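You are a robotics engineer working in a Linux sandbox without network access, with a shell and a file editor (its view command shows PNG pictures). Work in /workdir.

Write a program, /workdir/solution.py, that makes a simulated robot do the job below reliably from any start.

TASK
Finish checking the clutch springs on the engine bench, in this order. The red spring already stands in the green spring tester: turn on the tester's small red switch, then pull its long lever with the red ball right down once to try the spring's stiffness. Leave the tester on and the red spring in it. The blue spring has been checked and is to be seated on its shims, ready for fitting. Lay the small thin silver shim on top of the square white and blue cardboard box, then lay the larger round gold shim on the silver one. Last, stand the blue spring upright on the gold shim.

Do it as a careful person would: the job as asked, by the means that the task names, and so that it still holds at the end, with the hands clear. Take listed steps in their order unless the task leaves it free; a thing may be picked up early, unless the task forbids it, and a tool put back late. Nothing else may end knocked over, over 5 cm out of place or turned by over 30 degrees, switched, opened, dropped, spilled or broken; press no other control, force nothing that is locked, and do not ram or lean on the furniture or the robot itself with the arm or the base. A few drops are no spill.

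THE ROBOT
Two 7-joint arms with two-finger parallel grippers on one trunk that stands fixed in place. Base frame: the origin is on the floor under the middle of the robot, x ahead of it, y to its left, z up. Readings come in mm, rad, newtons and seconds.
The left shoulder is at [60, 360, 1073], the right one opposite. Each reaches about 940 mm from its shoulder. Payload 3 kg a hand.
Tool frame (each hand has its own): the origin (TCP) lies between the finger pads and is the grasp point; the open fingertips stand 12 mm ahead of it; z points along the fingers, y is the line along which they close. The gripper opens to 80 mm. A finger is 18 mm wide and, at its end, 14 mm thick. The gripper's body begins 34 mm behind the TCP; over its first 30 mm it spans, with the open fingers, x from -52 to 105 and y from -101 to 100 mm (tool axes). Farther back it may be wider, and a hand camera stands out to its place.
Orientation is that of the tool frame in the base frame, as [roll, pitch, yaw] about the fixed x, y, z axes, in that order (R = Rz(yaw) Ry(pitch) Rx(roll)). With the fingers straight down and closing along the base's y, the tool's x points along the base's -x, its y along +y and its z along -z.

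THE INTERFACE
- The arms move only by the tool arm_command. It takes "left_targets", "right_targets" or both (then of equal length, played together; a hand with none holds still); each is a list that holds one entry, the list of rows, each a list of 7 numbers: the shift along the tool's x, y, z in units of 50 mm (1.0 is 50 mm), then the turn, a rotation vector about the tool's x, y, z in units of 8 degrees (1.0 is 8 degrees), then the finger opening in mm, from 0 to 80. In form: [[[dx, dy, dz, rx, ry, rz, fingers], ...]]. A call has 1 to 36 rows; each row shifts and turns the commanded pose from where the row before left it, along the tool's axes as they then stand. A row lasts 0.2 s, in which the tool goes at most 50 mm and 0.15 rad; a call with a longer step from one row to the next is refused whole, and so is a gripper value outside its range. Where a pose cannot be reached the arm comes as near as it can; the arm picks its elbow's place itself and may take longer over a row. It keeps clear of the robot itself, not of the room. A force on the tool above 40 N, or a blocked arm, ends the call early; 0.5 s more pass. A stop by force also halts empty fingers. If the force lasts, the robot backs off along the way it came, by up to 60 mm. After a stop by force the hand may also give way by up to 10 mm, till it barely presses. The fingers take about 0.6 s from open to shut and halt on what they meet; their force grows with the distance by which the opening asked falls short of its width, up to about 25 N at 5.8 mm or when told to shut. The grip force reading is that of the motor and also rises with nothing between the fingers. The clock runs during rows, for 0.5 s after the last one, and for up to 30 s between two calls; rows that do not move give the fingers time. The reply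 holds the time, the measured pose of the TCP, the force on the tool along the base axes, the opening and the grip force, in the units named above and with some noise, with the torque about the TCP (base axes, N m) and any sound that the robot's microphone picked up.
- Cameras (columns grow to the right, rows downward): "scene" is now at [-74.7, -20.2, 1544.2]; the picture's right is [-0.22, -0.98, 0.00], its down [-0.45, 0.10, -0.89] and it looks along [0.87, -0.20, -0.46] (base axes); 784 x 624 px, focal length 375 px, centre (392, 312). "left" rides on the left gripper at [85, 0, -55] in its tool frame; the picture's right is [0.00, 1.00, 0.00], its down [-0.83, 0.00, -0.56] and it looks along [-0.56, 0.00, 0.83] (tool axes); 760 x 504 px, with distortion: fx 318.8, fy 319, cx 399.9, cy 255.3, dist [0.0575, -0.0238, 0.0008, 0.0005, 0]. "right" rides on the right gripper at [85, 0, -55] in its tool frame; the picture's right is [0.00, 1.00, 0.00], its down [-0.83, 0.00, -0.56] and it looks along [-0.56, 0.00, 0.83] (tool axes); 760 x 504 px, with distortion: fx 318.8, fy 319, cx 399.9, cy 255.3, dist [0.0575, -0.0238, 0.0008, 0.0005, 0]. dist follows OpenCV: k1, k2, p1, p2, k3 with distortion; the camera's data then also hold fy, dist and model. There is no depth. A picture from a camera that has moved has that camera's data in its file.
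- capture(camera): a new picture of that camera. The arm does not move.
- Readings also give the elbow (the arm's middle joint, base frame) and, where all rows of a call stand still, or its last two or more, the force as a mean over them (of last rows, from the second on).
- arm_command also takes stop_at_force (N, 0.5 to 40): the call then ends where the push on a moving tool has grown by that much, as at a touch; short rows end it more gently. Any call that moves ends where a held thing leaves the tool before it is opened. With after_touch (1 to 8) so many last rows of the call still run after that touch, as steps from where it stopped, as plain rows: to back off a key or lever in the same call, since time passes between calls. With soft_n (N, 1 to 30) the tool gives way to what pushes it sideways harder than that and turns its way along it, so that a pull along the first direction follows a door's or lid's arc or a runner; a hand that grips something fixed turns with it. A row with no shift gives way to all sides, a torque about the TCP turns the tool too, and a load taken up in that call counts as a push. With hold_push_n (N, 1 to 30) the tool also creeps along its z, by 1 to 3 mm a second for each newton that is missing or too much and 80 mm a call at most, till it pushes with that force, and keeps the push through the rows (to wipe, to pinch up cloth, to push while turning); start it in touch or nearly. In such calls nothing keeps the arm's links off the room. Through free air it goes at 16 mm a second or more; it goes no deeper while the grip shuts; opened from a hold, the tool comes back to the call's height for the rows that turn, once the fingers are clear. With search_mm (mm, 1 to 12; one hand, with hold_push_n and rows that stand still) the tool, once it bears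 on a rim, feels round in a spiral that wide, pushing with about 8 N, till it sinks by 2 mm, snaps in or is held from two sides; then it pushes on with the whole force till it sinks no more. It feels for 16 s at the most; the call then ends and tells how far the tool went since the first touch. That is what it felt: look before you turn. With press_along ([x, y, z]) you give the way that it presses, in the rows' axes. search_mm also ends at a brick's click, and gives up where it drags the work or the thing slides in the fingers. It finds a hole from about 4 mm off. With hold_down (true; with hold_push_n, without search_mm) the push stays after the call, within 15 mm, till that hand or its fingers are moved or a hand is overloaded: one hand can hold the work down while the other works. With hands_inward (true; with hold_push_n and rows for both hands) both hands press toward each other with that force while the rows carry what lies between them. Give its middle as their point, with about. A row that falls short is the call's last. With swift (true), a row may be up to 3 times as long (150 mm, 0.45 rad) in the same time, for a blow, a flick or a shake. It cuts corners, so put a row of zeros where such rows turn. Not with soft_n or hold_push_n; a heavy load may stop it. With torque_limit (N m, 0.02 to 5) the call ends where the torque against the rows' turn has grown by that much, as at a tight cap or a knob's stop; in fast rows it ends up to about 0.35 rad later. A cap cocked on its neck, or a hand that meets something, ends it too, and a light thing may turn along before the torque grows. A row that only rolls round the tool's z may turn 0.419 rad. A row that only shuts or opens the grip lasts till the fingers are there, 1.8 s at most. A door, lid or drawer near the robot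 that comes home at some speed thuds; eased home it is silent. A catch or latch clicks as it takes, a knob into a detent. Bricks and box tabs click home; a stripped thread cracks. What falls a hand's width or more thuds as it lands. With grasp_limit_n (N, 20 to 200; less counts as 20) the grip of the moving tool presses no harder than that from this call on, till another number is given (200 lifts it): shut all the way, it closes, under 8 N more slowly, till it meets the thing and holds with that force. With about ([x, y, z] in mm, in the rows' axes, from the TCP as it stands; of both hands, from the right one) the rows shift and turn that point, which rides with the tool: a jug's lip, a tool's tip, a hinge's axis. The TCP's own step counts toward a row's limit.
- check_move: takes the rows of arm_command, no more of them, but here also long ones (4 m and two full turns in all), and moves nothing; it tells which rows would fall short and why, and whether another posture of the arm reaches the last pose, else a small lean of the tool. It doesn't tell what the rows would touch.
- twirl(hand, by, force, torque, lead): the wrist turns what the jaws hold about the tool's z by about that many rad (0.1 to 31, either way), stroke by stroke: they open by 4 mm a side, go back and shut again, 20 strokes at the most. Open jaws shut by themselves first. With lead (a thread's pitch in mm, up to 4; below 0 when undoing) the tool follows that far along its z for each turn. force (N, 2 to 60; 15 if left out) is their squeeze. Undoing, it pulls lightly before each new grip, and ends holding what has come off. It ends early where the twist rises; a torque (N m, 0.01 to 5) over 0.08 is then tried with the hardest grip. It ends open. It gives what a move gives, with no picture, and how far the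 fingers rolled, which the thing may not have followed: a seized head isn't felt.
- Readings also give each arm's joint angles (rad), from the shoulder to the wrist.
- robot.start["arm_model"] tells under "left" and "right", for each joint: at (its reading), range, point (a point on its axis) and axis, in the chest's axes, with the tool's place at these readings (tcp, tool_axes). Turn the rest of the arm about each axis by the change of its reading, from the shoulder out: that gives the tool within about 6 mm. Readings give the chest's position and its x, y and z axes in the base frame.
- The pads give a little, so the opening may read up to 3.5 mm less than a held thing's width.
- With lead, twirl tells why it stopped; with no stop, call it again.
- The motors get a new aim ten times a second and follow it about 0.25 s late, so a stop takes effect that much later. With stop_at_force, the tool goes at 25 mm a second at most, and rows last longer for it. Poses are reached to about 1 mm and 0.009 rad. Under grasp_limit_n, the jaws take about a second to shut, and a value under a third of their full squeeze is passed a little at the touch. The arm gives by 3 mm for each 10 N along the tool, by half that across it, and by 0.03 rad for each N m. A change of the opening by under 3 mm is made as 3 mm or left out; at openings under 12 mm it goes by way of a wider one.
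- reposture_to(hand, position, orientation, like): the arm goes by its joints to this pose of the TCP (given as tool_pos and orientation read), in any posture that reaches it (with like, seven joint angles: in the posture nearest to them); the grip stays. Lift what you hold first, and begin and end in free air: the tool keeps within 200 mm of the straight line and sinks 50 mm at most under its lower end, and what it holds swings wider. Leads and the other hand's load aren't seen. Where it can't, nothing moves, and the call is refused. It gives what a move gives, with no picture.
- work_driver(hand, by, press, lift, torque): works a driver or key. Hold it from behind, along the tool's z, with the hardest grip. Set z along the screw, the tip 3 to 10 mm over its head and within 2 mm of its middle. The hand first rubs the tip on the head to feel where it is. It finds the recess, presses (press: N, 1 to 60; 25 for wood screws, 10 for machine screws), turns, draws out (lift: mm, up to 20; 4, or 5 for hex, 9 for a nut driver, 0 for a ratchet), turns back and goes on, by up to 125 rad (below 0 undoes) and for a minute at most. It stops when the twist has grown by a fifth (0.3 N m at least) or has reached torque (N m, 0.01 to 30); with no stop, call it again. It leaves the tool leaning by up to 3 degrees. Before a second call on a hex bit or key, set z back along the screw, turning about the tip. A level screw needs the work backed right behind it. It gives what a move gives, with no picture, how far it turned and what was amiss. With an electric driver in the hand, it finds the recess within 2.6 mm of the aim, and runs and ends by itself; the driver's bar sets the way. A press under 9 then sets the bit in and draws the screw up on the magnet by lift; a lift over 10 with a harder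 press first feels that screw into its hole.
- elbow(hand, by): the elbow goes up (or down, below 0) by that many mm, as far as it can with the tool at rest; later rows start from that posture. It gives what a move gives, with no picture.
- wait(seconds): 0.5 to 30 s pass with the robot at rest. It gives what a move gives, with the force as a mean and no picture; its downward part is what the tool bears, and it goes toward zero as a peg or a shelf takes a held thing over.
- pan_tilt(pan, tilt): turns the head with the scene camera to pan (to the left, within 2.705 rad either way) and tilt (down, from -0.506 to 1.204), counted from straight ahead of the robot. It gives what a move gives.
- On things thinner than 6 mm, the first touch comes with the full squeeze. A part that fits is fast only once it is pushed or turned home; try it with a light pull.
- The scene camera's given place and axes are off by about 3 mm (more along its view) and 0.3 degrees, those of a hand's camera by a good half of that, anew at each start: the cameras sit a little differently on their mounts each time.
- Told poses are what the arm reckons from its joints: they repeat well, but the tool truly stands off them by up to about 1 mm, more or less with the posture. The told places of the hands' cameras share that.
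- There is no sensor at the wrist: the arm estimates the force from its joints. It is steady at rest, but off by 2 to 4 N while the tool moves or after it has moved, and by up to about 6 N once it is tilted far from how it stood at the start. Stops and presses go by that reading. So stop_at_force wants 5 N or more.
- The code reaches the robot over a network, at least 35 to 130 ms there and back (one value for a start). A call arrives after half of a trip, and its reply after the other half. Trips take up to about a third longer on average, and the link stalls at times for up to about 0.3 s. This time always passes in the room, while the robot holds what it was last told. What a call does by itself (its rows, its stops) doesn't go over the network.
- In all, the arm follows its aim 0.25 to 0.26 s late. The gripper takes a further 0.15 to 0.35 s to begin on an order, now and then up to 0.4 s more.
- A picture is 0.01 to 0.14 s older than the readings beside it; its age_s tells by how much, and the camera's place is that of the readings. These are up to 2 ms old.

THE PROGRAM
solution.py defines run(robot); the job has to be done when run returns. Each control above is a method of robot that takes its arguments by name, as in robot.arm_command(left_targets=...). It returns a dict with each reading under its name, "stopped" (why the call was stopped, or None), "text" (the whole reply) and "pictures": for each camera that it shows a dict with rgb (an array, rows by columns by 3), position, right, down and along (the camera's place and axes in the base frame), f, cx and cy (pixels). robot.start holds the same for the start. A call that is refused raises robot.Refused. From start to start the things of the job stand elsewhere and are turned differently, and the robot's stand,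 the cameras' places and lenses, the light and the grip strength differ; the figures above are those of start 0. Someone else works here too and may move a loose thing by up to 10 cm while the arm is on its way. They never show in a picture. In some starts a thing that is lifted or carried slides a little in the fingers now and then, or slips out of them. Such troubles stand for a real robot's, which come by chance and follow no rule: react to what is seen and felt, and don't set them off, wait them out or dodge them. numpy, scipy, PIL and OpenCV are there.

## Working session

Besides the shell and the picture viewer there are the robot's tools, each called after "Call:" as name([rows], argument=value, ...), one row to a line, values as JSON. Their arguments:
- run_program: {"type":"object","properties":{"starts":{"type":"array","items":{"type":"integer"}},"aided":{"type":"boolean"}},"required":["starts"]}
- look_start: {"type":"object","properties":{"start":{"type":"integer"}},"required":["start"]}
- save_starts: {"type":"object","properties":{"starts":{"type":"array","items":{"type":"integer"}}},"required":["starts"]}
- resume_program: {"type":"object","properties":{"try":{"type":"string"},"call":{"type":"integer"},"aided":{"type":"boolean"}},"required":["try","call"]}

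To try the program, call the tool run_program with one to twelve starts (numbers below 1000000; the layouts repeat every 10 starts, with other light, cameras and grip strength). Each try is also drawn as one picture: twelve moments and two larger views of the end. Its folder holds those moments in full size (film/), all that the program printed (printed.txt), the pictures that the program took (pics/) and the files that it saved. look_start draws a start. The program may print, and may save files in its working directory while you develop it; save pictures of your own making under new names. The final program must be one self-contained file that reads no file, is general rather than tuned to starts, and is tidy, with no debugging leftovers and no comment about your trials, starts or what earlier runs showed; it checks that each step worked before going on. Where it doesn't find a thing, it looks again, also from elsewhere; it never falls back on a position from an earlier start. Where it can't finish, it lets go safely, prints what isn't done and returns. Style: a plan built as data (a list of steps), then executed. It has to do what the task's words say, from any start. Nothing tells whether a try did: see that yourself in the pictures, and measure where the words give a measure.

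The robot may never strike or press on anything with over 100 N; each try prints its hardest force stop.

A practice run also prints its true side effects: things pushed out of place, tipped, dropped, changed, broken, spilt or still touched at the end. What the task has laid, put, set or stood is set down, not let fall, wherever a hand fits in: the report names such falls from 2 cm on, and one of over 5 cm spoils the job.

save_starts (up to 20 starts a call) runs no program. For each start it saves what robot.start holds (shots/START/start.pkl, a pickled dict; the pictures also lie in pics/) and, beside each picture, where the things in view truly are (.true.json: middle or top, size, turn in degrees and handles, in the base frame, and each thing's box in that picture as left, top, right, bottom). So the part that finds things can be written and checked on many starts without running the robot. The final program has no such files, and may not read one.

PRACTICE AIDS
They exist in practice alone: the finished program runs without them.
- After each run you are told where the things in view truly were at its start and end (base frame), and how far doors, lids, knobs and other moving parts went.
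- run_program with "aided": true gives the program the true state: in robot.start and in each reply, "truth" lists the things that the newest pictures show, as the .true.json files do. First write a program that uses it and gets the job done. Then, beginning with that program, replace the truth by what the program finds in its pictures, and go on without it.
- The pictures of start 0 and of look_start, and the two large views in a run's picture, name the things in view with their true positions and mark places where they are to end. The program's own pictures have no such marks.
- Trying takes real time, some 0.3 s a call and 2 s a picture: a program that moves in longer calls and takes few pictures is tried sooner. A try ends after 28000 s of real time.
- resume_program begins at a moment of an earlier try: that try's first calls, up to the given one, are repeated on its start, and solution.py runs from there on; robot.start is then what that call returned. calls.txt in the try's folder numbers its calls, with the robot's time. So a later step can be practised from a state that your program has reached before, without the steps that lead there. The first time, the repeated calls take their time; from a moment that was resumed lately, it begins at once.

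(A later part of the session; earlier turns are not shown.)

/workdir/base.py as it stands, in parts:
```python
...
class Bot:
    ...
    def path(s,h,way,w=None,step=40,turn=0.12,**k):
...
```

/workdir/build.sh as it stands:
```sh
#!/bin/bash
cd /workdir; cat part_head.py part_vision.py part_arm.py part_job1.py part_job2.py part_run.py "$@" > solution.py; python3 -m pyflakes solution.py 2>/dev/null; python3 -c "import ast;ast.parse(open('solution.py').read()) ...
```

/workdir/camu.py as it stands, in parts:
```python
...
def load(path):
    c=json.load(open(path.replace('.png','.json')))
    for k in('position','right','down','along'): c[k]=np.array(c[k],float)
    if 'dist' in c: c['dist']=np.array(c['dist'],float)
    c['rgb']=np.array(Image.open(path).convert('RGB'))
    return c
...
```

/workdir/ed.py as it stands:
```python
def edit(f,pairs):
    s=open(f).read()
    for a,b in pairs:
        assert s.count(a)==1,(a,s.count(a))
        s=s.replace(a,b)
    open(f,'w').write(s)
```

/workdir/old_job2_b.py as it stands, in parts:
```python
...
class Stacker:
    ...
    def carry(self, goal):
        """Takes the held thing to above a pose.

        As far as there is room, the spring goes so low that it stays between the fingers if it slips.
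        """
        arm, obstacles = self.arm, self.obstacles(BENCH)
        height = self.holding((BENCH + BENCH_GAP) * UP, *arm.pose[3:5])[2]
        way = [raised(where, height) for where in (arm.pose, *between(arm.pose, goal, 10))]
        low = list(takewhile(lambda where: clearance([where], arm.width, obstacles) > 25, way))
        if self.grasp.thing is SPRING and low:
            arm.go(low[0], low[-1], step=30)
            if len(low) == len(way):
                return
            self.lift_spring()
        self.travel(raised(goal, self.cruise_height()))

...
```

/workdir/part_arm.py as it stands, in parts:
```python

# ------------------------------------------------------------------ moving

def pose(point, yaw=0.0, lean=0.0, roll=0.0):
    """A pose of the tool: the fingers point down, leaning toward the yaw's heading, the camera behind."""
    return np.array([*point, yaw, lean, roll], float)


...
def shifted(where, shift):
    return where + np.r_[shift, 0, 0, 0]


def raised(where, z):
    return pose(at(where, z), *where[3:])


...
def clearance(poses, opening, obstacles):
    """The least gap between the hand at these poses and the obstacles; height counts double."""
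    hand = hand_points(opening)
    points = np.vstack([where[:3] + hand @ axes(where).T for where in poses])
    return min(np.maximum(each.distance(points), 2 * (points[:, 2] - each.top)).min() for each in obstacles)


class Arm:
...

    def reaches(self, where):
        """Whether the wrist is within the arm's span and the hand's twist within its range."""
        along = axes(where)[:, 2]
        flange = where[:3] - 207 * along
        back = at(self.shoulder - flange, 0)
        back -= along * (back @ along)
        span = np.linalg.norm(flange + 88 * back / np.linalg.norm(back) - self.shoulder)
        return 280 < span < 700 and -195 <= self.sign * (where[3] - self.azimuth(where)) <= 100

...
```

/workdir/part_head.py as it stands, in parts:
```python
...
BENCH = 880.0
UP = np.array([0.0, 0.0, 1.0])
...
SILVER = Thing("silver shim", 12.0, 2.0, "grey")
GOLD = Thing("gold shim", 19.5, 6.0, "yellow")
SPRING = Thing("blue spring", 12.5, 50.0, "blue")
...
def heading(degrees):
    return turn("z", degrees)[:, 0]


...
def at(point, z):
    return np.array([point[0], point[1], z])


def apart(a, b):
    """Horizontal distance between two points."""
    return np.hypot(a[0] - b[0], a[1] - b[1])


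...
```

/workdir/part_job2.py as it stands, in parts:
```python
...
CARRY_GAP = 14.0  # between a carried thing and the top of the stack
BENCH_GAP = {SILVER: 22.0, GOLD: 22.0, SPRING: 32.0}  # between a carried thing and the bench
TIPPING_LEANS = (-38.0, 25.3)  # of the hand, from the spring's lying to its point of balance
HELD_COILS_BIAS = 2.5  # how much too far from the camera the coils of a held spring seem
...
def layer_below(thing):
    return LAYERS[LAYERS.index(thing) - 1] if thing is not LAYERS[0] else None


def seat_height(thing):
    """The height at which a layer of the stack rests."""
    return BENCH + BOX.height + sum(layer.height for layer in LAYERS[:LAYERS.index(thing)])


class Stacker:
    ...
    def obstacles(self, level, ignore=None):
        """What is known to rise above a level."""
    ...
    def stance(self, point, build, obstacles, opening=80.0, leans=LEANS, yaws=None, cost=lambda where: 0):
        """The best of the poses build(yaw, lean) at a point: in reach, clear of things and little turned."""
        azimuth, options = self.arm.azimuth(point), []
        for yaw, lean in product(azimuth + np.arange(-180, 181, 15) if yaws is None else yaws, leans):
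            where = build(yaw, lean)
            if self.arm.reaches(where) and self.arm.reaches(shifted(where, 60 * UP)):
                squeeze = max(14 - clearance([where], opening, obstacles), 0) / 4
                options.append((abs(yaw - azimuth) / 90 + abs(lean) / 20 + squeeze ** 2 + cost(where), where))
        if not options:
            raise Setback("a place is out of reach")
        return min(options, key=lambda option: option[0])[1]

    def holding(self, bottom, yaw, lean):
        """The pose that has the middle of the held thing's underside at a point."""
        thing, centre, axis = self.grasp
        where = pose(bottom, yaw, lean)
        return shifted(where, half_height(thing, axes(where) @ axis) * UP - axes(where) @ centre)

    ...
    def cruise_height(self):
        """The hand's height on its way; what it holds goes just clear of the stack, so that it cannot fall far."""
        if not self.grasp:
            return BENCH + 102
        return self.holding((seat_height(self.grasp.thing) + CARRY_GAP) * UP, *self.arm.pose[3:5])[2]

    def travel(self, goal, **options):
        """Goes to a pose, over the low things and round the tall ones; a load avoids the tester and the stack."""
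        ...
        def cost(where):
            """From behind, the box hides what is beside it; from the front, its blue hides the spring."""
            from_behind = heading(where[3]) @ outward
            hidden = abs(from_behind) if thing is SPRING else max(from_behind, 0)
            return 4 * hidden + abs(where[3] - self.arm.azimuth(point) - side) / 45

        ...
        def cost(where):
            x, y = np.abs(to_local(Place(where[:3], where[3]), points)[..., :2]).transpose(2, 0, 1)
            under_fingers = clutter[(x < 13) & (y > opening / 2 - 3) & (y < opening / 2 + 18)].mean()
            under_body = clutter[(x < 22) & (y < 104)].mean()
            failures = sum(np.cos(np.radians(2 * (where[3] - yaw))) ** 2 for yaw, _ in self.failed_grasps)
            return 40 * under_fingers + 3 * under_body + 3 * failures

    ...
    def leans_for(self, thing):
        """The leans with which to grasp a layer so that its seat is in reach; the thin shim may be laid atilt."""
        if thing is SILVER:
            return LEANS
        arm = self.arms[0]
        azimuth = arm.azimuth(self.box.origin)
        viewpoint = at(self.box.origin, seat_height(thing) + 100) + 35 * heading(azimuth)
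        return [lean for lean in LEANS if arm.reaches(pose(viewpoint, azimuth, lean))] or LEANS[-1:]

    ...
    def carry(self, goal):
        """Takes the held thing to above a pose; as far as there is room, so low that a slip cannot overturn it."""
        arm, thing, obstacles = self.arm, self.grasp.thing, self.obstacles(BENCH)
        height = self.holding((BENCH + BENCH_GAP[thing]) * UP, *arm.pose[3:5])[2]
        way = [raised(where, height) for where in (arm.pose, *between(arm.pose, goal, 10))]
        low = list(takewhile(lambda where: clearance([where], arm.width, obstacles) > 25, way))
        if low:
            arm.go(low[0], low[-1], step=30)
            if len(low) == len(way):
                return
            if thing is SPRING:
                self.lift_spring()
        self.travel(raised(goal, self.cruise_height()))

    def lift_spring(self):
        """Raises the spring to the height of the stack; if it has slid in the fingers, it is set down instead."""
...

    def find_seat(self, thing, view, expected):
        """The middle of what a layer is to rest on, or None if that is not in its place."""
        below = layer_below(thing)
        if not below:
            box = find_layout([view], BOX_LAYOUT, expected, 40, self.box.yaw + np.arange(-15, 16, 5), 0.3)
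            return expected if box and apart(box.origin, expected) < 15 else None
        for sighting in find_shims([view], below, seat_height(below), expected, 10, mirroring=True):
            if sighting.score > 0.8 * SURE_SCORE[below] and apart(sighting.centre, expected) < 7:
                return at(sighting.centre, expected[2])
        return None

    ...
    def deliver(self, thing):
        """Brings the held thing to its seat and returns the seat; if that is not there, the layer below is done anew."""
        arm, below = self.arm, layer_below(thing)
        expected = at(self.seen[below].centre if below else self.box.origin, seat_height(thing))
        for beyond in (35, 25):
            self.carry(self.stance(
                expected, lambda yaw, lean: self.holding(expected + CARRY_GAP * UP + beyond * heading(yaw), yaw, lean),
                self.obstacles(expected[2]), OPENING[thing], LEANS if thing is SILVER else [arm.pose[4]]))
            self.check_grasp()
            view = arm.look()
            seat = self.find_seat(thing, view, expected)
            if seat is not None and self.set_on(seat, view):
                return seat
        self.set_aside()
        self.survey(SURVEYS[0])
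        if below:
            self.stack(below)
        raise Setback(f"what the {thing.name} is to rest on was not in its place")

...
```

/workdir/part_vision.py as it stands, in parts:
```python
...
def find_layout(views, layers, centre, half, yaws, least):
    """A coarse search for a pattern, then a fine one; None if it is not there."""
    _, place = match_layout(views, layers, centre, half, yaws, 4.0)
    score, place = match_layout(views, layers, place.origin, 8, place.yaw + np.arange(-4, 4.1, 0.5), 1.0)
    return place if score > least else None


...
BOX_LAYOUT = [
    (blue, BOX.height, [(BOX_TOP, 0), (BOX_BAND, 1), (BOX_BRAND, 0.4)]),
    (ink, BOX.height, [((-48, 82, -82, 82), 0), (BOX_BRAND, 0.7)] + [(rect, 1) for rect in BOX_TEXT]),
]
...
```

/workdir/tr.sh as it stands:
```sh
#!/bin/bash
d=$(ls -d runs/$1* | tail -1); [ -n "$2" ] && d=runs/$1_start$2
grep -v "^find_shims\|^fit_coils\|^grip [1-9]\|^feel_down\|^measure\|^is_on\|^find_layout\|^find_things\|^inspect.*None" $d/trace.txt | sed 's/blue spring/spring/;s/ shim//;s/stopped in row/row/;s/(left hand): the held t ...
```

Call:
run_program(starts=[58,64,57,68,74,67])

```text
start 58: the program ran to its end; ended at 210 s after 118 calls; force stops 0; side effects: none; picture: runs/035_start58/film.png
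truly, at the start (base frame, mm): spring tester switch middle [718.0, -220.0, 902.0], turned to 0.0 degrees (shut 0.0, open 90.0); spring tester lever middle [822.0, -215.0, 1183.0], turned to -0.0 degrees (shut 0.0, open 80.0); 2.00 mm valve shim middle [588.0, 105.0, 881.0], turned -72.0 degrees; clutch kit box middle [781.0, 56.0, 905.0], turned 24.0 degrees; ride height shim middle [658.0, 229.0, 883.0], turned 92.0 degrees; clutch spring middle [654.0, -162.0, 892.0], turned 131.0 degrees
truly, at the end (base frame, mm): spring tester switch middle [718.0, -220.0, 902.0], turned to 90.0 degrees (shut 0.0, open 90.0); spring tester lever middle [822.0, -215.0, 1183.0], turned to -0.0 degrees (shut 0.0, open 80.0); clutch kit box middle [781.0, 56.0, 905.0], turned 24.0 degrees; ride height shim middle [782.0, 59.0, 935.0], turned 81.0 degrees; clutch spring middle [781.0, 60.0, 950.0], turned 158.0 degrees; job card pad middle [506.0, 470.0, 884.0], turned -94.0 degrees; cylinder head middle [583.0, -520.0, 925.0], turned 98.0 degrees
truly, parts that move: spring tester switch turns from 0 (shut) to 90 (open) degrees: 0 at the start, 0 to 90 on the way, 90 at the end; spring tester lever turns from 0 (shut) to 80 (open) degrees: -0 at the start, -0 to 73 on the way, -0 at the end; upper coils slides from 0 (shut) to 14 (open) mm: -0 at the start, -0 to 14 on the way, -0 at the end; spring tester ram slides from 0 (shut) to 55 (open) mm: -0 at the start, -0 to 50.2 on the way, -0 at the end; keys drawer slides from 0 (shut) to 377 (open) mm: 0 at the start, 0 to 0 on the way, 0 at the end; spanners drawer slides from 0 (shut) to 377 (open) mm: 0 at the start, 0 to 0 on the way, 0 at the end; 2.55 drawer slides from 0 (shut) to 115 (open) mm: -0 at the start,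 -0 to -0 on the way, -0 at the end; 2.25 drawer slides from 0 (shut) to 115 (open) mm: -0 at the start, -0 to -0 on the way, -0 at the end
The job is done.

start 64: the program ran to its end; ended at 231 s after 124 calls; force stops 0; side effects: none; picture: runs/035_start64/film.png
truly, at the start (base frame, mm): spring tester switch middle [718.0, -170.0, 902.0], turned to 0.0 degrees (shut 0.0, open 90.0); spring tester lever middle [822.0, -165.0, 1183.0], turned to -0.0 degrees (shut 0.0, open 80.0); 2.00 mm valve shim middle [613.0, 188.0, 881.0], turned 22.0 degrees; clutch kit box middle [795.0, 71.0, 905.0], turned 104.0 degrees; ride height shim middle [484.0, 99.0, 883.0], turned 21.0 degrees; clutch spring middle [685.0, -94.0, 892.0], turned 55.0 degrees
truly, at the end (base frame, mm): spring tester switch middle [718.0, -170.0, 902.0], turned to 90.0 degrees (shut 0.0, open 90.0); spring tester lever middle [822.0, -165.0, 1183.0], turned to -0.0 degrees (shut 0.0, open 80.0); clutch kit box middle [795.0, 71.0, 905.0], turned 104.0 degrees; ride height shim middle [794.0, 71.0, 935.0], turned 15.0 degrees; clutch spring middle [794.0, 71.0, 950.0], turned -21.0 degrees; cylinder head middle [583.0, -469.0, 925.0], turned 98.0 degrees; job card pad middle [550.0, 479.0, 884.0], turned -94.0 degrees
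truly, parts that move: spring tester switch turns from 0 (shut) to 90 (open) degrees: 0 at the start, 0 to 90 on the way, 90 at the end; spring tester lever turns from 0 (shut) to 80 (open) degrees: -0 at the start, -0 to 73.1 on the way, -0 at the end; upper coils slides from 0 (shut) to 14 (open) mm: -0 at the start, -0 to 14 on the way, -0 at the end; spring tester ram slides from 0 (shut) to 55 (open) mm: -0 at the start, -0 to 50.2 on the way, -0 at the end; keys drawer slides from 0 (shut) to 377 (open) mm: 0 at the start, 0 to 0 on the way, 0 at the end; spanners drawer slides from 0 (shut) to 377 (open) mm: 0 at the start, 0 to 0 on the way, 0 at the end; 2.55 drawer slides from 0 (shut) to 115 (open) mm: -0 at the start, -0 to -0 on the way, -0 at the end; 2.25 drawer slides from 0 (shut) to 115 (open) mm: -0 at the start, -0 to -0 on the way, -0 at the end
Trying again: the fingers did not close squarely on the blue spring
The job is done.

start 57: the program ran to its end; ended at 714 s after 408 calls; force stops 0; side effects: none; picture: runs/035_start57/film.png
truly, at the start (base frame, mm): spring tester switch middle [768.0, -170.0, 902.0], turned to 0.0 degrees (shut 0.0, open 90.0); spring tester lever middle [872.0, -165.0, 1183.0], turned to -0.0 degrees (shut 0.0, open 80.0); 2.00 mm valve shim middle [692.0, 130.0, 881.0], turned -15.0 degrees; clutch kit box middle [850.0, 256.0, 905.0], turned 97.0 degrees; ride height shim middle [718.0, 194.0, 883.0], turned 10.0 degrees; clutch spring middle [620.0, -95.0, 892.0], turned -139.0 degrees
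truly, at the end (base frame, mm): spring tester switch middle [768.0, -170.0, 902.0], turned to 90.0 degrees (shut 0.0, open 90.0); spring tester lever middle [872.0, -165.0, 1183.0], turned to -0.0 degrees (shut 0.0, open 80.0); clutch kit box middle [865.0, 250.0, 905.0], turned 90.0 degrees; ride height shim middle [868.0, 251.0, 935.0], turned 45.0 degrees; clutch spring middle [648.0, 353.0, 892.0], turned -180.0 degrees; cylinder head middle [633.0, -470.0, 925.0], turned 98.0 degrees; upper coils middle [648.0, 353.0, 917.0], slid to -0.0 (shut 0.0, open 14.0)
truly, parts that move: spring tester switch turns from 0 (shut) to 90 (open) degrees: 0 at the start, 0 to 90 on the way, 90 at the end; spring tester lever turns from 0 (shut) to 80 (open) degrees: -0 at the start, -0 to 73 on the way, -0 at the end; upper coils slides from 0 (shut) to 14 (open) mm: -0 at the start, -0 to 14 on the way, -0 at the end; spring tester ram slides from 0 (shut) to 55 (open) mm: -0 at the start, -0 to 50.2 on the way, -0 at the end; keys drawer slides from 0 (shut) to 377 (open) mm: 0 at the start, 0 to 0 on the way, 0 at the end; spanners drawer slides from 0 (shut) to 377 (open) mm: 0 at the start, 0 to 0 on the way, 0 at the end; 2.55 drawer slides from 0 (shut) to 115 (open) mm: -0 at the start, -0 to -0 on the way, -0 at the end; 2.25 drawer slides from 0 (shut) to 115 (open) mm: -0 at the start, -0 to -0 on the way, -0 at the end
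Trying again: stopped in row 6 (left hand): the held thing left the tool; the commanded pose is now the measured one
Trying again: the spring has slid in the fingers
Trying again: stopped in row 19 (left hand): the held thing left the tool; the commanded pose is now the measured one
Trying again: stopped in row 12 (left hand): the held thing left the tool; the commanded pose is now the measured one
Trying again: the blue spring is no longer where it was
Trying again: the spring has slid in the fingers
Trying again: what the blue spring is to rest on was not in its place
Trying again: a place is out of reach
Trying again: a place is out of reach
Trying again: a place is out of reach
Trying again: a place is out of reach
Trying again: a place is out of reach
Trying again: a place is out of reach
Trying again: a place is out of reach
Trying again: a place is out of reach
Trying again: a place is out of reach
Trying again: a place is out of reach
Stopped: the blue spring could not be put in its place. Not done: stand the blue spring on the gold shim; take the hands clear

start 68: the program ran to its end; ended at 222 s after 127 calls; force stops 0; side effects: none; picture: runs/035_start68/film.png
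truly, at the start (base frame, mm): spring tester switch middle [718.0, -220.0, 902.0], turned to 0.0 degrees (shut 0.0, open 90.0); spring tester lever middle [822.0, -215.0, 1183.0], turned to -0.0 degrees (shut 0.0, open 80.0); 2.00 mm valve shim middle [588.0, 105.0, 881.0], turned -72.0 degrees; clutch kit box middle [781.0, 56.0, 905.0], turned 24.0 degrees; ride height shim middle [658.0, 229.0, 883.0], turned 92.0 degrees; clutch spring middle [654.0, -162.0, 892.0], turned 131.0 degrees
truly, at the end (base frame, mm): spring tester switch middle [718.0, -220.0, 902.0], turned to 90.0 degrees (shut 0.0, open 90.0); spring tester lever middle [822.0, -215.0, 1183.0], turned to -0.0 degrees (shut 0.0, open 80.0); clutch kit box middle [781.0, 56.0, 905.0], turned 24.0 degrees; ride height shim middle [780.0, 58.0, 935.0], turned 81.0 degrees; clutch spring middle [780.0, 58.0, 950.0], turned 68.0 degrees; job card pad middle [506.0, 470.0, 884.0], turned -94.0 degrees; cylinder head middle [583.0, -520.0, 925.0], turned 98.0 degrees
truly, parts that move: spring tester switch turns from 0 (shut) to 90 (open) degrees: 0 at the start, 0 to 90 on the way, 90 at the end; spring tester lever turns from 0 (shut) to 80 (open) degrees: -0 at the start, -0 to 73.1 on the way, -0 at the end; upper coils slides from 0 (shut) to 14 (open) mm: -0 at the start, -0 to 14 on the way, -0 at the end; spring tester ram slides from 0 (shut) to 55 (open) mm: -0 at the start, -0 to 50.2 on the way, -0 at the end; keys drawer slides from 0 (shut) to 377 (open) mm: 0 at the start, 0 to 0 on the way, 0 at the end; spanners drawer slides from 0 (shut) to 377 (open) mm: 0 at the start, 0 to 0 on the way, 0 at the end; 2.55 drawer slides from 0 (shut) to 115 (open) mm: -0 at the start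, -0 to -0 on the way, -0 at the end; 2.25 drawer slides from 0 (shut) to 115 (open) mm: -0 at the start, -0 to -0 on the way, -0 at the end
Trying again: the fingers did not close squarely on the blue spring
The job is done.

start 74: the program ran to its end; ended at 226 s after 124 calls; force stops 0; side effects: none; picture: runs/035_start74/film.png
truly, at the start (base frame, mm): spring tester switch middle [718.0, -170.0, 902.0], turned to 0.0 degrees (shut 0.0, open 90.0); spring tester lever middle [822.0, -165.0, 1183.0], turned to -0.0 degrees (shut 0.0, open 80.0); 2.00 mm valve shim middle [613.0, 188.0, 881.0], turned 22.0 degrees; clutch kit box middle [795.0, 71.0, 905.0], turned 104.0 degrees; ride height shim middle [484.0, 99.0, 883.0], turned 21.0 degrees; clutch spring middle [685.0, -94.0, 892.0], turned 55.0 degrees
truly, at the end (base frame, mm): spring tester switch middle [718.0, -170.0, 902.0], turned to 90.0 degrees (shut 0.0, open 90.0); spring tester lever middle [822.0, -165.0, 1183.0], turned to -0.0 degrees (shut 0.0, open 80.0); clutch kit box middle [795.0, 71.0, 905.0], turned 104.0 degrees; ride height shim middle [794.0, 71.0, 935.0], turned 15.0 degrees; clutch spring middle [795.0, 71.0, 950.0], turned -22.0 degrees; cylinder head middle [583.0, -470.0, 925.0], turned 98.0 degrees; job card pad middle [550.0, 479.0, 884.0], turned -94.0 degrees
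truly, parts that move: spring tester switch turns from 0 (shut) to 90 (open) degrees: 0 at the start, 0 to 90 on the way, 90 at the end; spring tester lever turns from 0 (shut) to 80 (open) degrees: -0 at the start, -0 to 73 on the way, -0 at the end; upper coils slides from 0 (shut) to 14 (open) mm: -0 at the start, -0 to 14 on the way, -0 at the end; spring tester ram slides from 0 (shut) to 55 (open) mm: -0 at the start, -0 to 50.2 on the way, -0 at the end; keys drawer slides from 0 (shut) to 377 (open) mm: 0 at the start, 0 to 0 on the way, 0 at the end; spanners drawer slides from 0 (shut) to 377 (open) mm: 0 at the start, 0 to 0 on the way, 0 at the end; 2.55 drawer slides from 0 (shut) to 115 (open) mm: -0 at the start, -0 to -0 on the way, -0 at the end; 2.25 drawer slides from 0 (shut) to 115 (open) mm: -0 at the start, -0 to -0 on the way, -0 at the end
Trying again: the fingers did not close squarely on the blue spring
The job is done.

start 67: the program ran to its end; ended at 232 s after 132 calls; force stops 0; side effects: none; picture: runs/035_start67/film.png
truly, at the start (base frame, mm): spring tester switch middle [768.0, -170.0, 902.0], turned to 0.0 degrees (shut 0.0, open 90.0); spring tester lever middle [872.0, -165.0, 1183.0], turned to -0.0 degrees (shut 0.0, open 80.0); 2.00 mm valve shim middle [692.0, 130.0, 881.0], turned -15.0 degrees; clutch kit box middle [850.0, 256.0, 905.0], turned 97.0 degrees; ride height shim middle [718.0, 194.0, 883.0], turned 10.0 degrees; clutch spring middle [620.0, -95.0, 892.0], turned -139.0 degrees
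truly, at the end (base frame, mm): spring tester switch middle [768.0, -170.0, 902.0], turned to 90.0 degrees (shut 0.0, open 90.0); spring tester lever middle [872.0, -165.0, 1183.0], turned to -0.0 degrees (shut 0.0, open 80.0); clutch kit box middle [850.0, 256.0, 905.0], turned 97.0 degrees; ride height shim middle [846.0, 254.0, 935.0], turned 1.0 degrees; clutch spring middle [843.0, 255.0, 950.0], turned -97.0 degrees; cylinder head middle [633.0, -470.0, 925.0], turned 98.0 degrees
truly, parts that move: spring tester switch turns from 0 (shut) to 90 (open) degrees: 0 at the start, 0 to 90 on the way, 90 at the end; spring tester lever turns from 0 (shut) to 80 (open) degrees: -0 at the start, -0 to 73.1 on the way, -0 at the end; upper coils slides from 0 (shut) to 14 (open) mm: -0 at the start, -0 to 14 on the way, -0 at the end; spring tester ram slides from 0 (shut) to 55 (open) mm: -0 at the start, -0 to 50.3 on the way, -0 at the end; keys drawer slides from 0 (shut) to 377 (open) mm: 0 at the start, 0 to 0 on the way, 0 at the end; spanners drawer slides from 0 (shut) to 377 (open) mm: 0 at the start, 0 to 0 on the way, 0 at the end; 2.55 drawer slides from 0 (shut) to 115 (open) mm: -0 at the start, -0 to -0 on the way, -0 at the end; 2.25 drawer slides from 0 (shut) to 115 (open) mm: -0 at the start, -0 to -0 on the way, -0 at the end
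Trying again: stopped in row 6 (left hand): the held thing left the tool; the commanded pose is now the measured one
The job is done.
```

```bash
cd /workdir && ./tr.sh 035 57 | grep -v "^plan_grasp\|^grip 0 -> 2[34]\|^grip 0 -> 38" | cut -c1-100
```

```text
press_down -> [73.50,30.59]
rec silver view11 [692. 132. 881.] 20 -> S([693.5 131. 881. ] up 0.64)
rec silver view12 [693.5 131. 881. ] 10 -> S([694. 131.5 881. ] up 0.54)
find_seat silver view13 [852. 257. 930.] -> [852. 257. 930.]
STOP [848.2 256.2 956.8] row 6 LEFT
touch_down raised Setback('row 6 LEFT
rec silver view14 [851.7 255.7 946.4] 20 -> S([870.2 255.2 931. ] up 0.60)
rec silver view15 [870.2 255.2 931. ] 10 -> S([870.2 255.2 931. ] up 0.56)
find_seat silver view16 [852. 257. 930.] -> [852. 257. 930.]
touch_down [853.4 257. 945.8 -7.4 22. 0. ] -> -1.28
rec silver view17 [852. 257. 930.] 10 -> S([852. 259. 931.] up 0.59)
rec gold view18 [720. 195. 883.] 20 -> S([720. 195. 883.] up 0.87)
rec gold view19 [720. 195. 883.] 10 -> S([720.5 195.5 883. ] up 0.85)
find_seat gold view20 [852. 259. 932.] -> [853.5 259. 932. ]
touch_down [852.4 259.6 946.7 -7.3 22. 0. ] -> -0.25
rec gold view21 [853.5 259. 932. ] 10 -> S([853. 261. 935.] up 0.75)
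rec spring view22 [620.7 -93.1 905. ] 20 -> S([622.3 -94.9 905. ] up 0.82)
rec spring view23 [622.3 -94.9 905. ] 10 -> S([623.4 -95.6 905. ] up 0.82)
see_held_spring view24 -> False
touch_down [770.1 99.7 932.4 -21.3 22. 0. ] -> 1.08
rec spring view25 [768.3 102.9 905. ] 20 -> S([771.3 102. 892.5] -20 0.77)
rec spring view26 [771.3 102. 892.5] 10 -> S([772.2 101.1 892.5] -19 0.80)
free_spot -> [620.1 281. 880. ]
see_held_spring view27 -> True
touch_down [620.1 280.7 902.9 -90.6 0. 0. ] -> 0.03
rec spring view28 [622.1 282.2 892.6] 10 -> S([622.1 280.3 892.5] 89 0.81)
touch_down [622.5 310.1 910.2 -90.8 25.3 0. ] -> 1.89
tip_up -90.77 -> None
stand_up -> None
rec spring view29 [621.3 220.3 892.5] 20 -> S([624.6 256.6 892.5] 89 0.77)
rec spring view30 [624.6 256.6 892.5] 20 -> S([624.6 257.4 892.5] 89 0.77)
rec spring view31 [624.6 257.4 892.5] 10 -> S([623.5 253.7 892.5] 90 0.80)
free_spot -> [618.1 281. 880. ]
STOP [619.8 272. 936.4] row 19 LEFT
stand_up raised Setback('row 19 LEFT
rec spring view32 [619.6 271.8 925.7] 20 -> S([688.2 241. 892.5] -179 0.80)
rec spring view33 [688.2 241. 892.5] 20 -> S([687.8 241. 892.5] 1 0.79)
rec spring view34 [687.8 241. 892.5] 10 -> S([687.5 241.4 892.5] 1 0.81)
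free_spot -> [630.1 289. 880. ]
STOP [640.4 281.6 935.7] row 12 LEFT
stand_up raised Setback('row 12 LEFT
rec spring view35 [640.5 281.6 925. ] 20 -> None
rec spring view35 [640.5 281.6 925. ] 120 -> S([701. 358.8 892.5] 52 0.80)
rec spring view36 [701. 358.8 892.5] 20 -> S([723.9 389.8 892.5] 52 0.74)
rec spring view37 [640.5 281.6 925. ] 20 -> None
rec spring view37 [640.5 281.6 925. ] 120 -> S([751.4 422.5 892.5] 51 0.73)
rec spring view38 [751.4 422.5 892.5] 20 -> S([750.3 422.1 892.5] 53 0.56)
rec spring view39 [750.3 422.1 892.5] 10 -> None
rec spring view40 [750.3 422.1 892.5] 20 -> None
rec spring view40 [750.3 422.1 892.5] 120 -> None
rec spring view41 [750.3 422.1 892.5] 20 -> None
rec spring view41 [750.3 422.1 892.5] 120 -> None
rec spring view45 [810.4 416.3 892.5] 20 -> None
rec spring view45 [810.4 416.3 892.5] 120 -> None
rec spring view46 [808.9 467.4 892.5] 20 -> None
rec spring view46 [808.9 467.4 892.5] 120 -> None
rec spring view47 [777.2 443.3 905. ] 20 -> None
rec spring view47 [777.2 443.3 905. ] 120 -> None
rec spring view53 [805.9 465.7 892.5] 20 -> None
rec spring view53 [805.9 465.7 892.5] 120 -> S([746.5 425.2 892.5] 54 0.61)
rec spring view54 [746.5 425.2 892.5] 20 -> None
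rec spring view54 [746.5 425.2 892.5] 120 -> None
rec spring view55 [808.1 425.8 892.5] 20 -> None
rec spring view55 [808.1 425.8 892.5] 120 -> S([746.4 426. 892.5] 53 0.66)
rec spring view56 [746.4 426. 892.5] 20 -> None
rec spring view56 [746.4 426. 892.5] 120 -> None
rec spring view57 [760.3 429.8 905. ] 20 -> None
rec spring view57 [760.3 429.8 905. ] 120 -> None
rec spring view62 [812.9 416.1 892.5] 20 -> None
rec spring view62 [812.9 416.1 892.5] 120 -> S([751.1 424.4 892.5] 53 0.57)
rec spring view63 [751.1 424.4 892.5] 20 -> S([750.7 421.8 892.5] 53 0.55)
rec spring view64 [750.7 421.8 892.5] 10 -> None
free_spot -> [628.1 347. 880. ]
touch_down [628.1 347. 908.5 89.9 0. 0. ] -> -0.02
rec spring view65 [628.3 347.6 892.5] 10 -> S([626.7 348.7 892.5] 91 0.82)
touch_down [626.3 378.4 910.3 -89.3 25.3 0. ] -> -2.04
tip_up -89.35 -> None
stand_up -> None
rec spring view66 [627.4 288.7 892.5] 20 -> None
rec spring view66 [627.4 288.7 892.5] 120 -> S([629.5 387.3 905. ] up 0.78)
rec spring view67 [629.5 387.3 905. ] 20 -> S([629.5 386.8 905. ] up 0.84)
rec spring view68 [629.5 386.8 905. ] 10 -> S([630.3 386.8 905. ] up 0.84)
see_held_spring view69 -> False
touch_down [715.7 343.6 902.6 -0.6 22. 0. ] -> 15.74
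rec spring view70 [716.4 343.2 905.1] 20 -> S([719.9 341.4 905. ] up 0.81)
rec spring view71 [719.9 341.4 905. ] 10 -> S([720.3 344.9 905. ] up 0.86)
find_seat spring view72 [853. 261. 938.] -> None
find_seat spring view73 [853. 261. 938.] -> None
free_spot -> [646.1 181. 880. ]
touch_down [646. 181. 902.1 -17. 22. 0. ] -> -7.33
rec gold view77 [867.5 255. 935. ] 20 -> S([880.5 238. 933. ] up 0.79)
rec gold view78 [880.5 238. 933. ] 10 -> S([879.5 237. 935. ] up 0.71)
find_seat gold view79 [866.3 253.1 932. ] -> [871.3 251.1 932. ]
touch_down [870.3 251.2 944.4 -7.6 22. 0. ] -> 1.00
rec gold view80 [871.3 251.1 932. ] 10 -> S([871.3 252.1 935. ] up 0.75)
rec spring view81 [646.3 181.4 905. ] 20 -> S([577.8 203.1 892.5] -16 0.82)
rec spring view82 [577.8 203.1 892.5] 20 -> S([578.9 203.1 892.5] -16 0.79)
rec spring view83 [578.9 203.1 892.5] 10 -> S([579.3 203.2 892.5] 164 0.83)
free_spot -> [622.1 325. 880. ]
touch_down [622.1 325.1 902.4 89.4 0. 0. ] -> 0.20
rec spring view84 [622.4 325.2 892.5] 10 -> S([621. 324.9 892.5] 90 0.81)
touch_down [621.1 354.5 909.9 -90.2 25.3 0. ] -> -2.23
tip_up -90.16 -> None
stand_up -> None
rec spring view85 [620.8 264.9 892.5] 20 -> S([623.3 235.7 892.5] 90 0.82)
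rec spring view86 [623.3 235.7 892.5] 10 -> S([622.8 232.5 892.5] 90 0.78)
free_spot -> [650.1 315. 880. ]
touch_down [650.1 315.2 903. 90.6 0. 0. ] -> 0.15
rec spring view87 [650. 315.3 892.5] 10 -> S([648. 315. 892.5] 91 0.82)
touch_down [647.7 344.5 909.8 -89.4 25.3 0. ] -> -1.77
tip_up -89.39 -> None
stand_up -> None
rec spring view88 [648.6 255. 892.5] 20 -> None
rec spring view88 [648.6 255. 892.5] 120 -> S([649.7 354.5 905. ] up 0.75)
rec spring view89 [649.7 354.5 905. ] 20 -> S([649.6 354.1 905. ] up 0.82)
rec spring view90 [649.6 354.1 905. ] 10 -> S([650.5 354.2 905. ] up 0.82)
free_spot -> [650.1 353. 880. ]
touch_down [650. 353. 902.3 -0.7 22. 0. ] -> -0.15
```

```bash
cd /workdir && cat > t_g.py <<'E'
import pickle,numpy as np
from scipy.spatial.transform import Rotation as R
s=pickle.load(open('shots/0/start.pkl','rb')); m=s['arm_model']['left']
print(m.keys() if isinstance(m,dict) else m)
J=m['joints']
for j in J: print(j)
P=[np.array(j['point'],float) for j in J]; A=[np.array(j['axis'],float) for j in J]
def cross(i,k):
    t=np.linalg.lstsq(np.c_[A[i],-A[k]],P[k]-P[i],rcond=None)[0]; return P[i]+t[0]*A[i]
S=cross(0,1); W=cross(4,5); print(S,W)
for q in np.arange(J[3]['range'][0],1.2,0.1):
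    w=P[3]+R.from_rotvec(A[3]*(q-J[3]['at'])).apply(W-P[3]); print(round(q,2),round(np.linalg.norm(w-S),1))
E
python3 t_g.py
```

```text
dict_keys(['at', 'range', 'point', 'axis', 'slides', 'tcp', 'tool_axes'])Traceback (most recent call last):
  File "/workdir/t_g.py", line 5, in <module>
    J=m['joints']
      ~^^^^^^^^^^
KeyError: 'joints'
```

```bash
cd /workdir && sed -i "s/^J=m\['joints'\]/J=[dict(zip(('at','range','point','axis'),v)) for v in zip(m['at'],m['range'],m['point'],m['axis'])]/" t_g.py && python3 t_g.py
```

```text
dict_keys(['at', 'range', 'point', 'axis', 'slides', 'tcp', 'tool_axes'])
{'at': 0.47805, 'range': [-2.86234, 2.86234], 'point': [60.0, 360.0, 0.0], 'axis': [0.0, 0.0, -1.0]}
{'at': -0.22899, 'range': [-1.72788, 1.72788], 'point': [60.0, 360.0, 0.0], 'axis': [0.4601, 0.8879, 0.0]}
{'at': 0.15725, 'range': [-2.86234, 2.86234], 'point': [-3.7, 393.0, 307.7], 'axis': [0.2016, -0.1045, -0.9739]}
{'at': 1.48266, 'range': [0.10472, 3.03687], 'point': [60.8, 345.0, 326.2], 'axis': [0.5898, 0.8068, 0.0356]}
{'at': 0.03526, 'range': [-2.86234, 2.86234], 'point': [330.9, 138.9, 523.4], 'axis': [-0.7612, 0.5701, -0.3091]}
{'at': 1.88356, 'range': [-0.57596, 3.12414], 'point': [330.9, 138.9, 523.4], 'axis': [0.5989, 0.8008, 0.002]}
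{'at': 0.64158, 'range': [-3.64774, 2.07694], 'point': [401.6, 86.3, 416.5], 'axis': [-0.0024, -0.0007, 1.0]}
[ 60. 360.   0.] [330.9 138.9 523.4]
0.1 707.7
0.2 713.2
0.3 717.0
0.4 719.0
0.5 719.3
0.6 717.7
0.7 714.4
0.8 709.3
0.9 702.4
1.0 693.8
1.1 683.5
```

```bash
cd /workdir && cat > /tmp/e.py <<'E'
import sys; sys.path.insert(0,'/workdir')
from ed import edit
edit('part_arm.py',[
('''    def reaches(self, where):
        """Whether the wrist is within the arm's span and the hand's twist within its range."""
''','''    def reaches(self, where, limit=EASY_SPAN):
        """Whether the wrist is within a span from the shoulder and the hand's twist within its range."""
'''),
("return 280 < span < 700 and","return 280 < span < limit and"),
('''# ------------------------------------------------------------------ moving

''','''# ------------------------------------------------------------------ moving

EASY_SPAN, FULL_SPAN = 700.0, 714.0  # from the shoulder to the wrist


'''),
])
edit('part_job2.py',[
("BENCH_GAP = {SILVER: 22.0, GOLD: 22.0, SPRING: 32.0}  # between a carried thing and the bench\n",
 "BENCH_GAP = 22.0  # between a carried thing and the bench\nSTACK_REACH = 795.0  # how far from the shoulder the stack should be at the most\n"),
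('''            if self.arm.reaches(where) and self.arm.reaches(shifted(where, 60 * UP)):
                squeeze = max(14 - clearance([where], opening, obstacles), 0) / 4
                options.append((abs(yaw - azimuth) / 90 + abs(lean) / 20 + squeeze ** 2 + cost(where), where))
''','''            above = shifted(where, 60 * UP)
            if self.arm.reaches(where, FULL_SPAN) and self.arm.reaches(above, FULL_SPAN):
                effort = abs(yaw - azimuth) / 90 + abs(lean) / 20 + 2 * (not self.arm.reaches(above))
                squeeze = max(14 - clearance([where], opening, obstacles), 0) / 4
                options.append((effort + squeeze ** 2 + cost(where), where))
'''),
('''        arm = self.arms[0]
        azimuth = arm.azimuth(self.box.origin)
        viewpoint = at(self.box.origin, seat_height(thing) + 100) + 35 * heading(azimuth)
''','''        arm, seat = self.arms[0], self.expected_seat(thing)
        azimuth = arm.azimuth(seat)
        viewpoint = seat + 100 * UP + 35 * heading(azimuth)
'''),
('''        arm, thing, obstacles = self.arm, self.grasp.thing, self.obstacles(BENCH)
        height = self.holding((BENCH + BENCH_GAP[thing]) * UP, *arm.pose[3:5])[2]
''','''        arm, obstacles = self.arm, self.obstacles(BENCH)
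        height = self.holding((BENCH + BENCH_GAP) * UP, *arm.pose[3:5])[2]
'''),
('''            if len(low) == len(way):
                return
            if thing is SPRING:
                self.lift_spring()
        self.travel(raised(goal, self.cruise_height()))
''','''        if len(low) < len(way):
            if self.grasp.thing is SPRING and arm.pose[2] < height + 1:
                self.lift_spring()
            self.travel(raised(goal, self.cruise_height()))
'''),
('''    def find_seat(self, thing, view, expected):
''','''    def expected_seat(self, thing):
        """Where a layer is to rest: on the one below, or on the box as near its middle as the arm allows."""
        arm, middle = self.arms[0], self.box.origin
        if layer_below(thing):
            return at(self.seen[layer_below(thing)].centre, seat_height(thing))
        too_far = np.clip(apart(middle, arm.shoulder) - STACK_REACH, 0, 45)
        return at(middle - too_far * heading(arm.azimuth(middle)), seat_height(thing))

    def find_seat(self, thing, view, expected):
'''),
('''            box = find_layout([view], BOX_LAYOUT, expected, 40, self.box.yaw + np.arange(-15, 16, 5), 0.3)
            return expected if box and apart(box.origin, expected) < 15 else None
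''','''            box = find_layout([view], BOX_LAYOUT, self.box.origin, 40, self.box.yaw + np.arange(-15, 16, 5), 0.3)
            return expected if box and apart(box.origin, self.box.origin) < 15 else None
'''),
('''        arm, below = self.arm, layer_below(thing)
        expected = at(self.seen[below].centre if below else self.box.origin, seat_height(thing))
''','''        arm, below, expected = self.arm, layer_below(thing), self.expected_seat(thing)
'''),
])
E
python3 /tmp/e.py && ./build.sh dbg.py && grep -n "self.seen" part_job2.py
```

```text
52:        self.box, self.overview, self.seen = None, [], {}
69:        for thing, (centre, axis, _) in self.seen.items():
112:            zones = [post(centre, 33, 0) for centre, _, _ in self.seen.values() if apart(centre, start) > 33]
140:            for thing, sighting in self.seen.items():
142:                    self.seen[thing] = sighting._replace(centre=to_base(box, to_local(self.box, sighting.centre)))
151:                        self.seen[thing] = sighting
157:        below = self.seen.get(layer_below(thing))
197:        if thing in self.seen:
198:            yield from product([self.seen.pop(thing).centre], (0, -60))
231:                        self.seen[thing] = sighting
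260:        (centre, axis, _), opening = self.seen[thing], OPENING[thing]
298:        planned = self.seen[thing]
303:            self.seen[thing] = sighting if sighting.score > planned.score - 0.1 else planned
307:        where = shifted(where, at(self.seen[thing].centre - planned.centre, 0))
325:        arm, (centre, axis, _) = self.arm, self.seen[thing]
338:        del self.seen[thing]
344:        self.grasp, self.seen[thing] = None, Sighting(centre, axis, 0.0)
418:        sighting = self.recognise(SPRING, arm.look(), self.seen[SPRING].centre, 10)
421:        self.seen[SPRING] = sighting
430:        arm, centre, along = self.arm, self.seen[SPRING].centre, heading(yaw)
441:        self.seen[SPRING], self.foot_side = Sighting(centre + 60 * along, -along, 0.0), centre + 1000 * along
449:            return at(self.seen[layer_below(thing)].centre, seat_height(thing))
503:                self.seen[thing] = sighting
```

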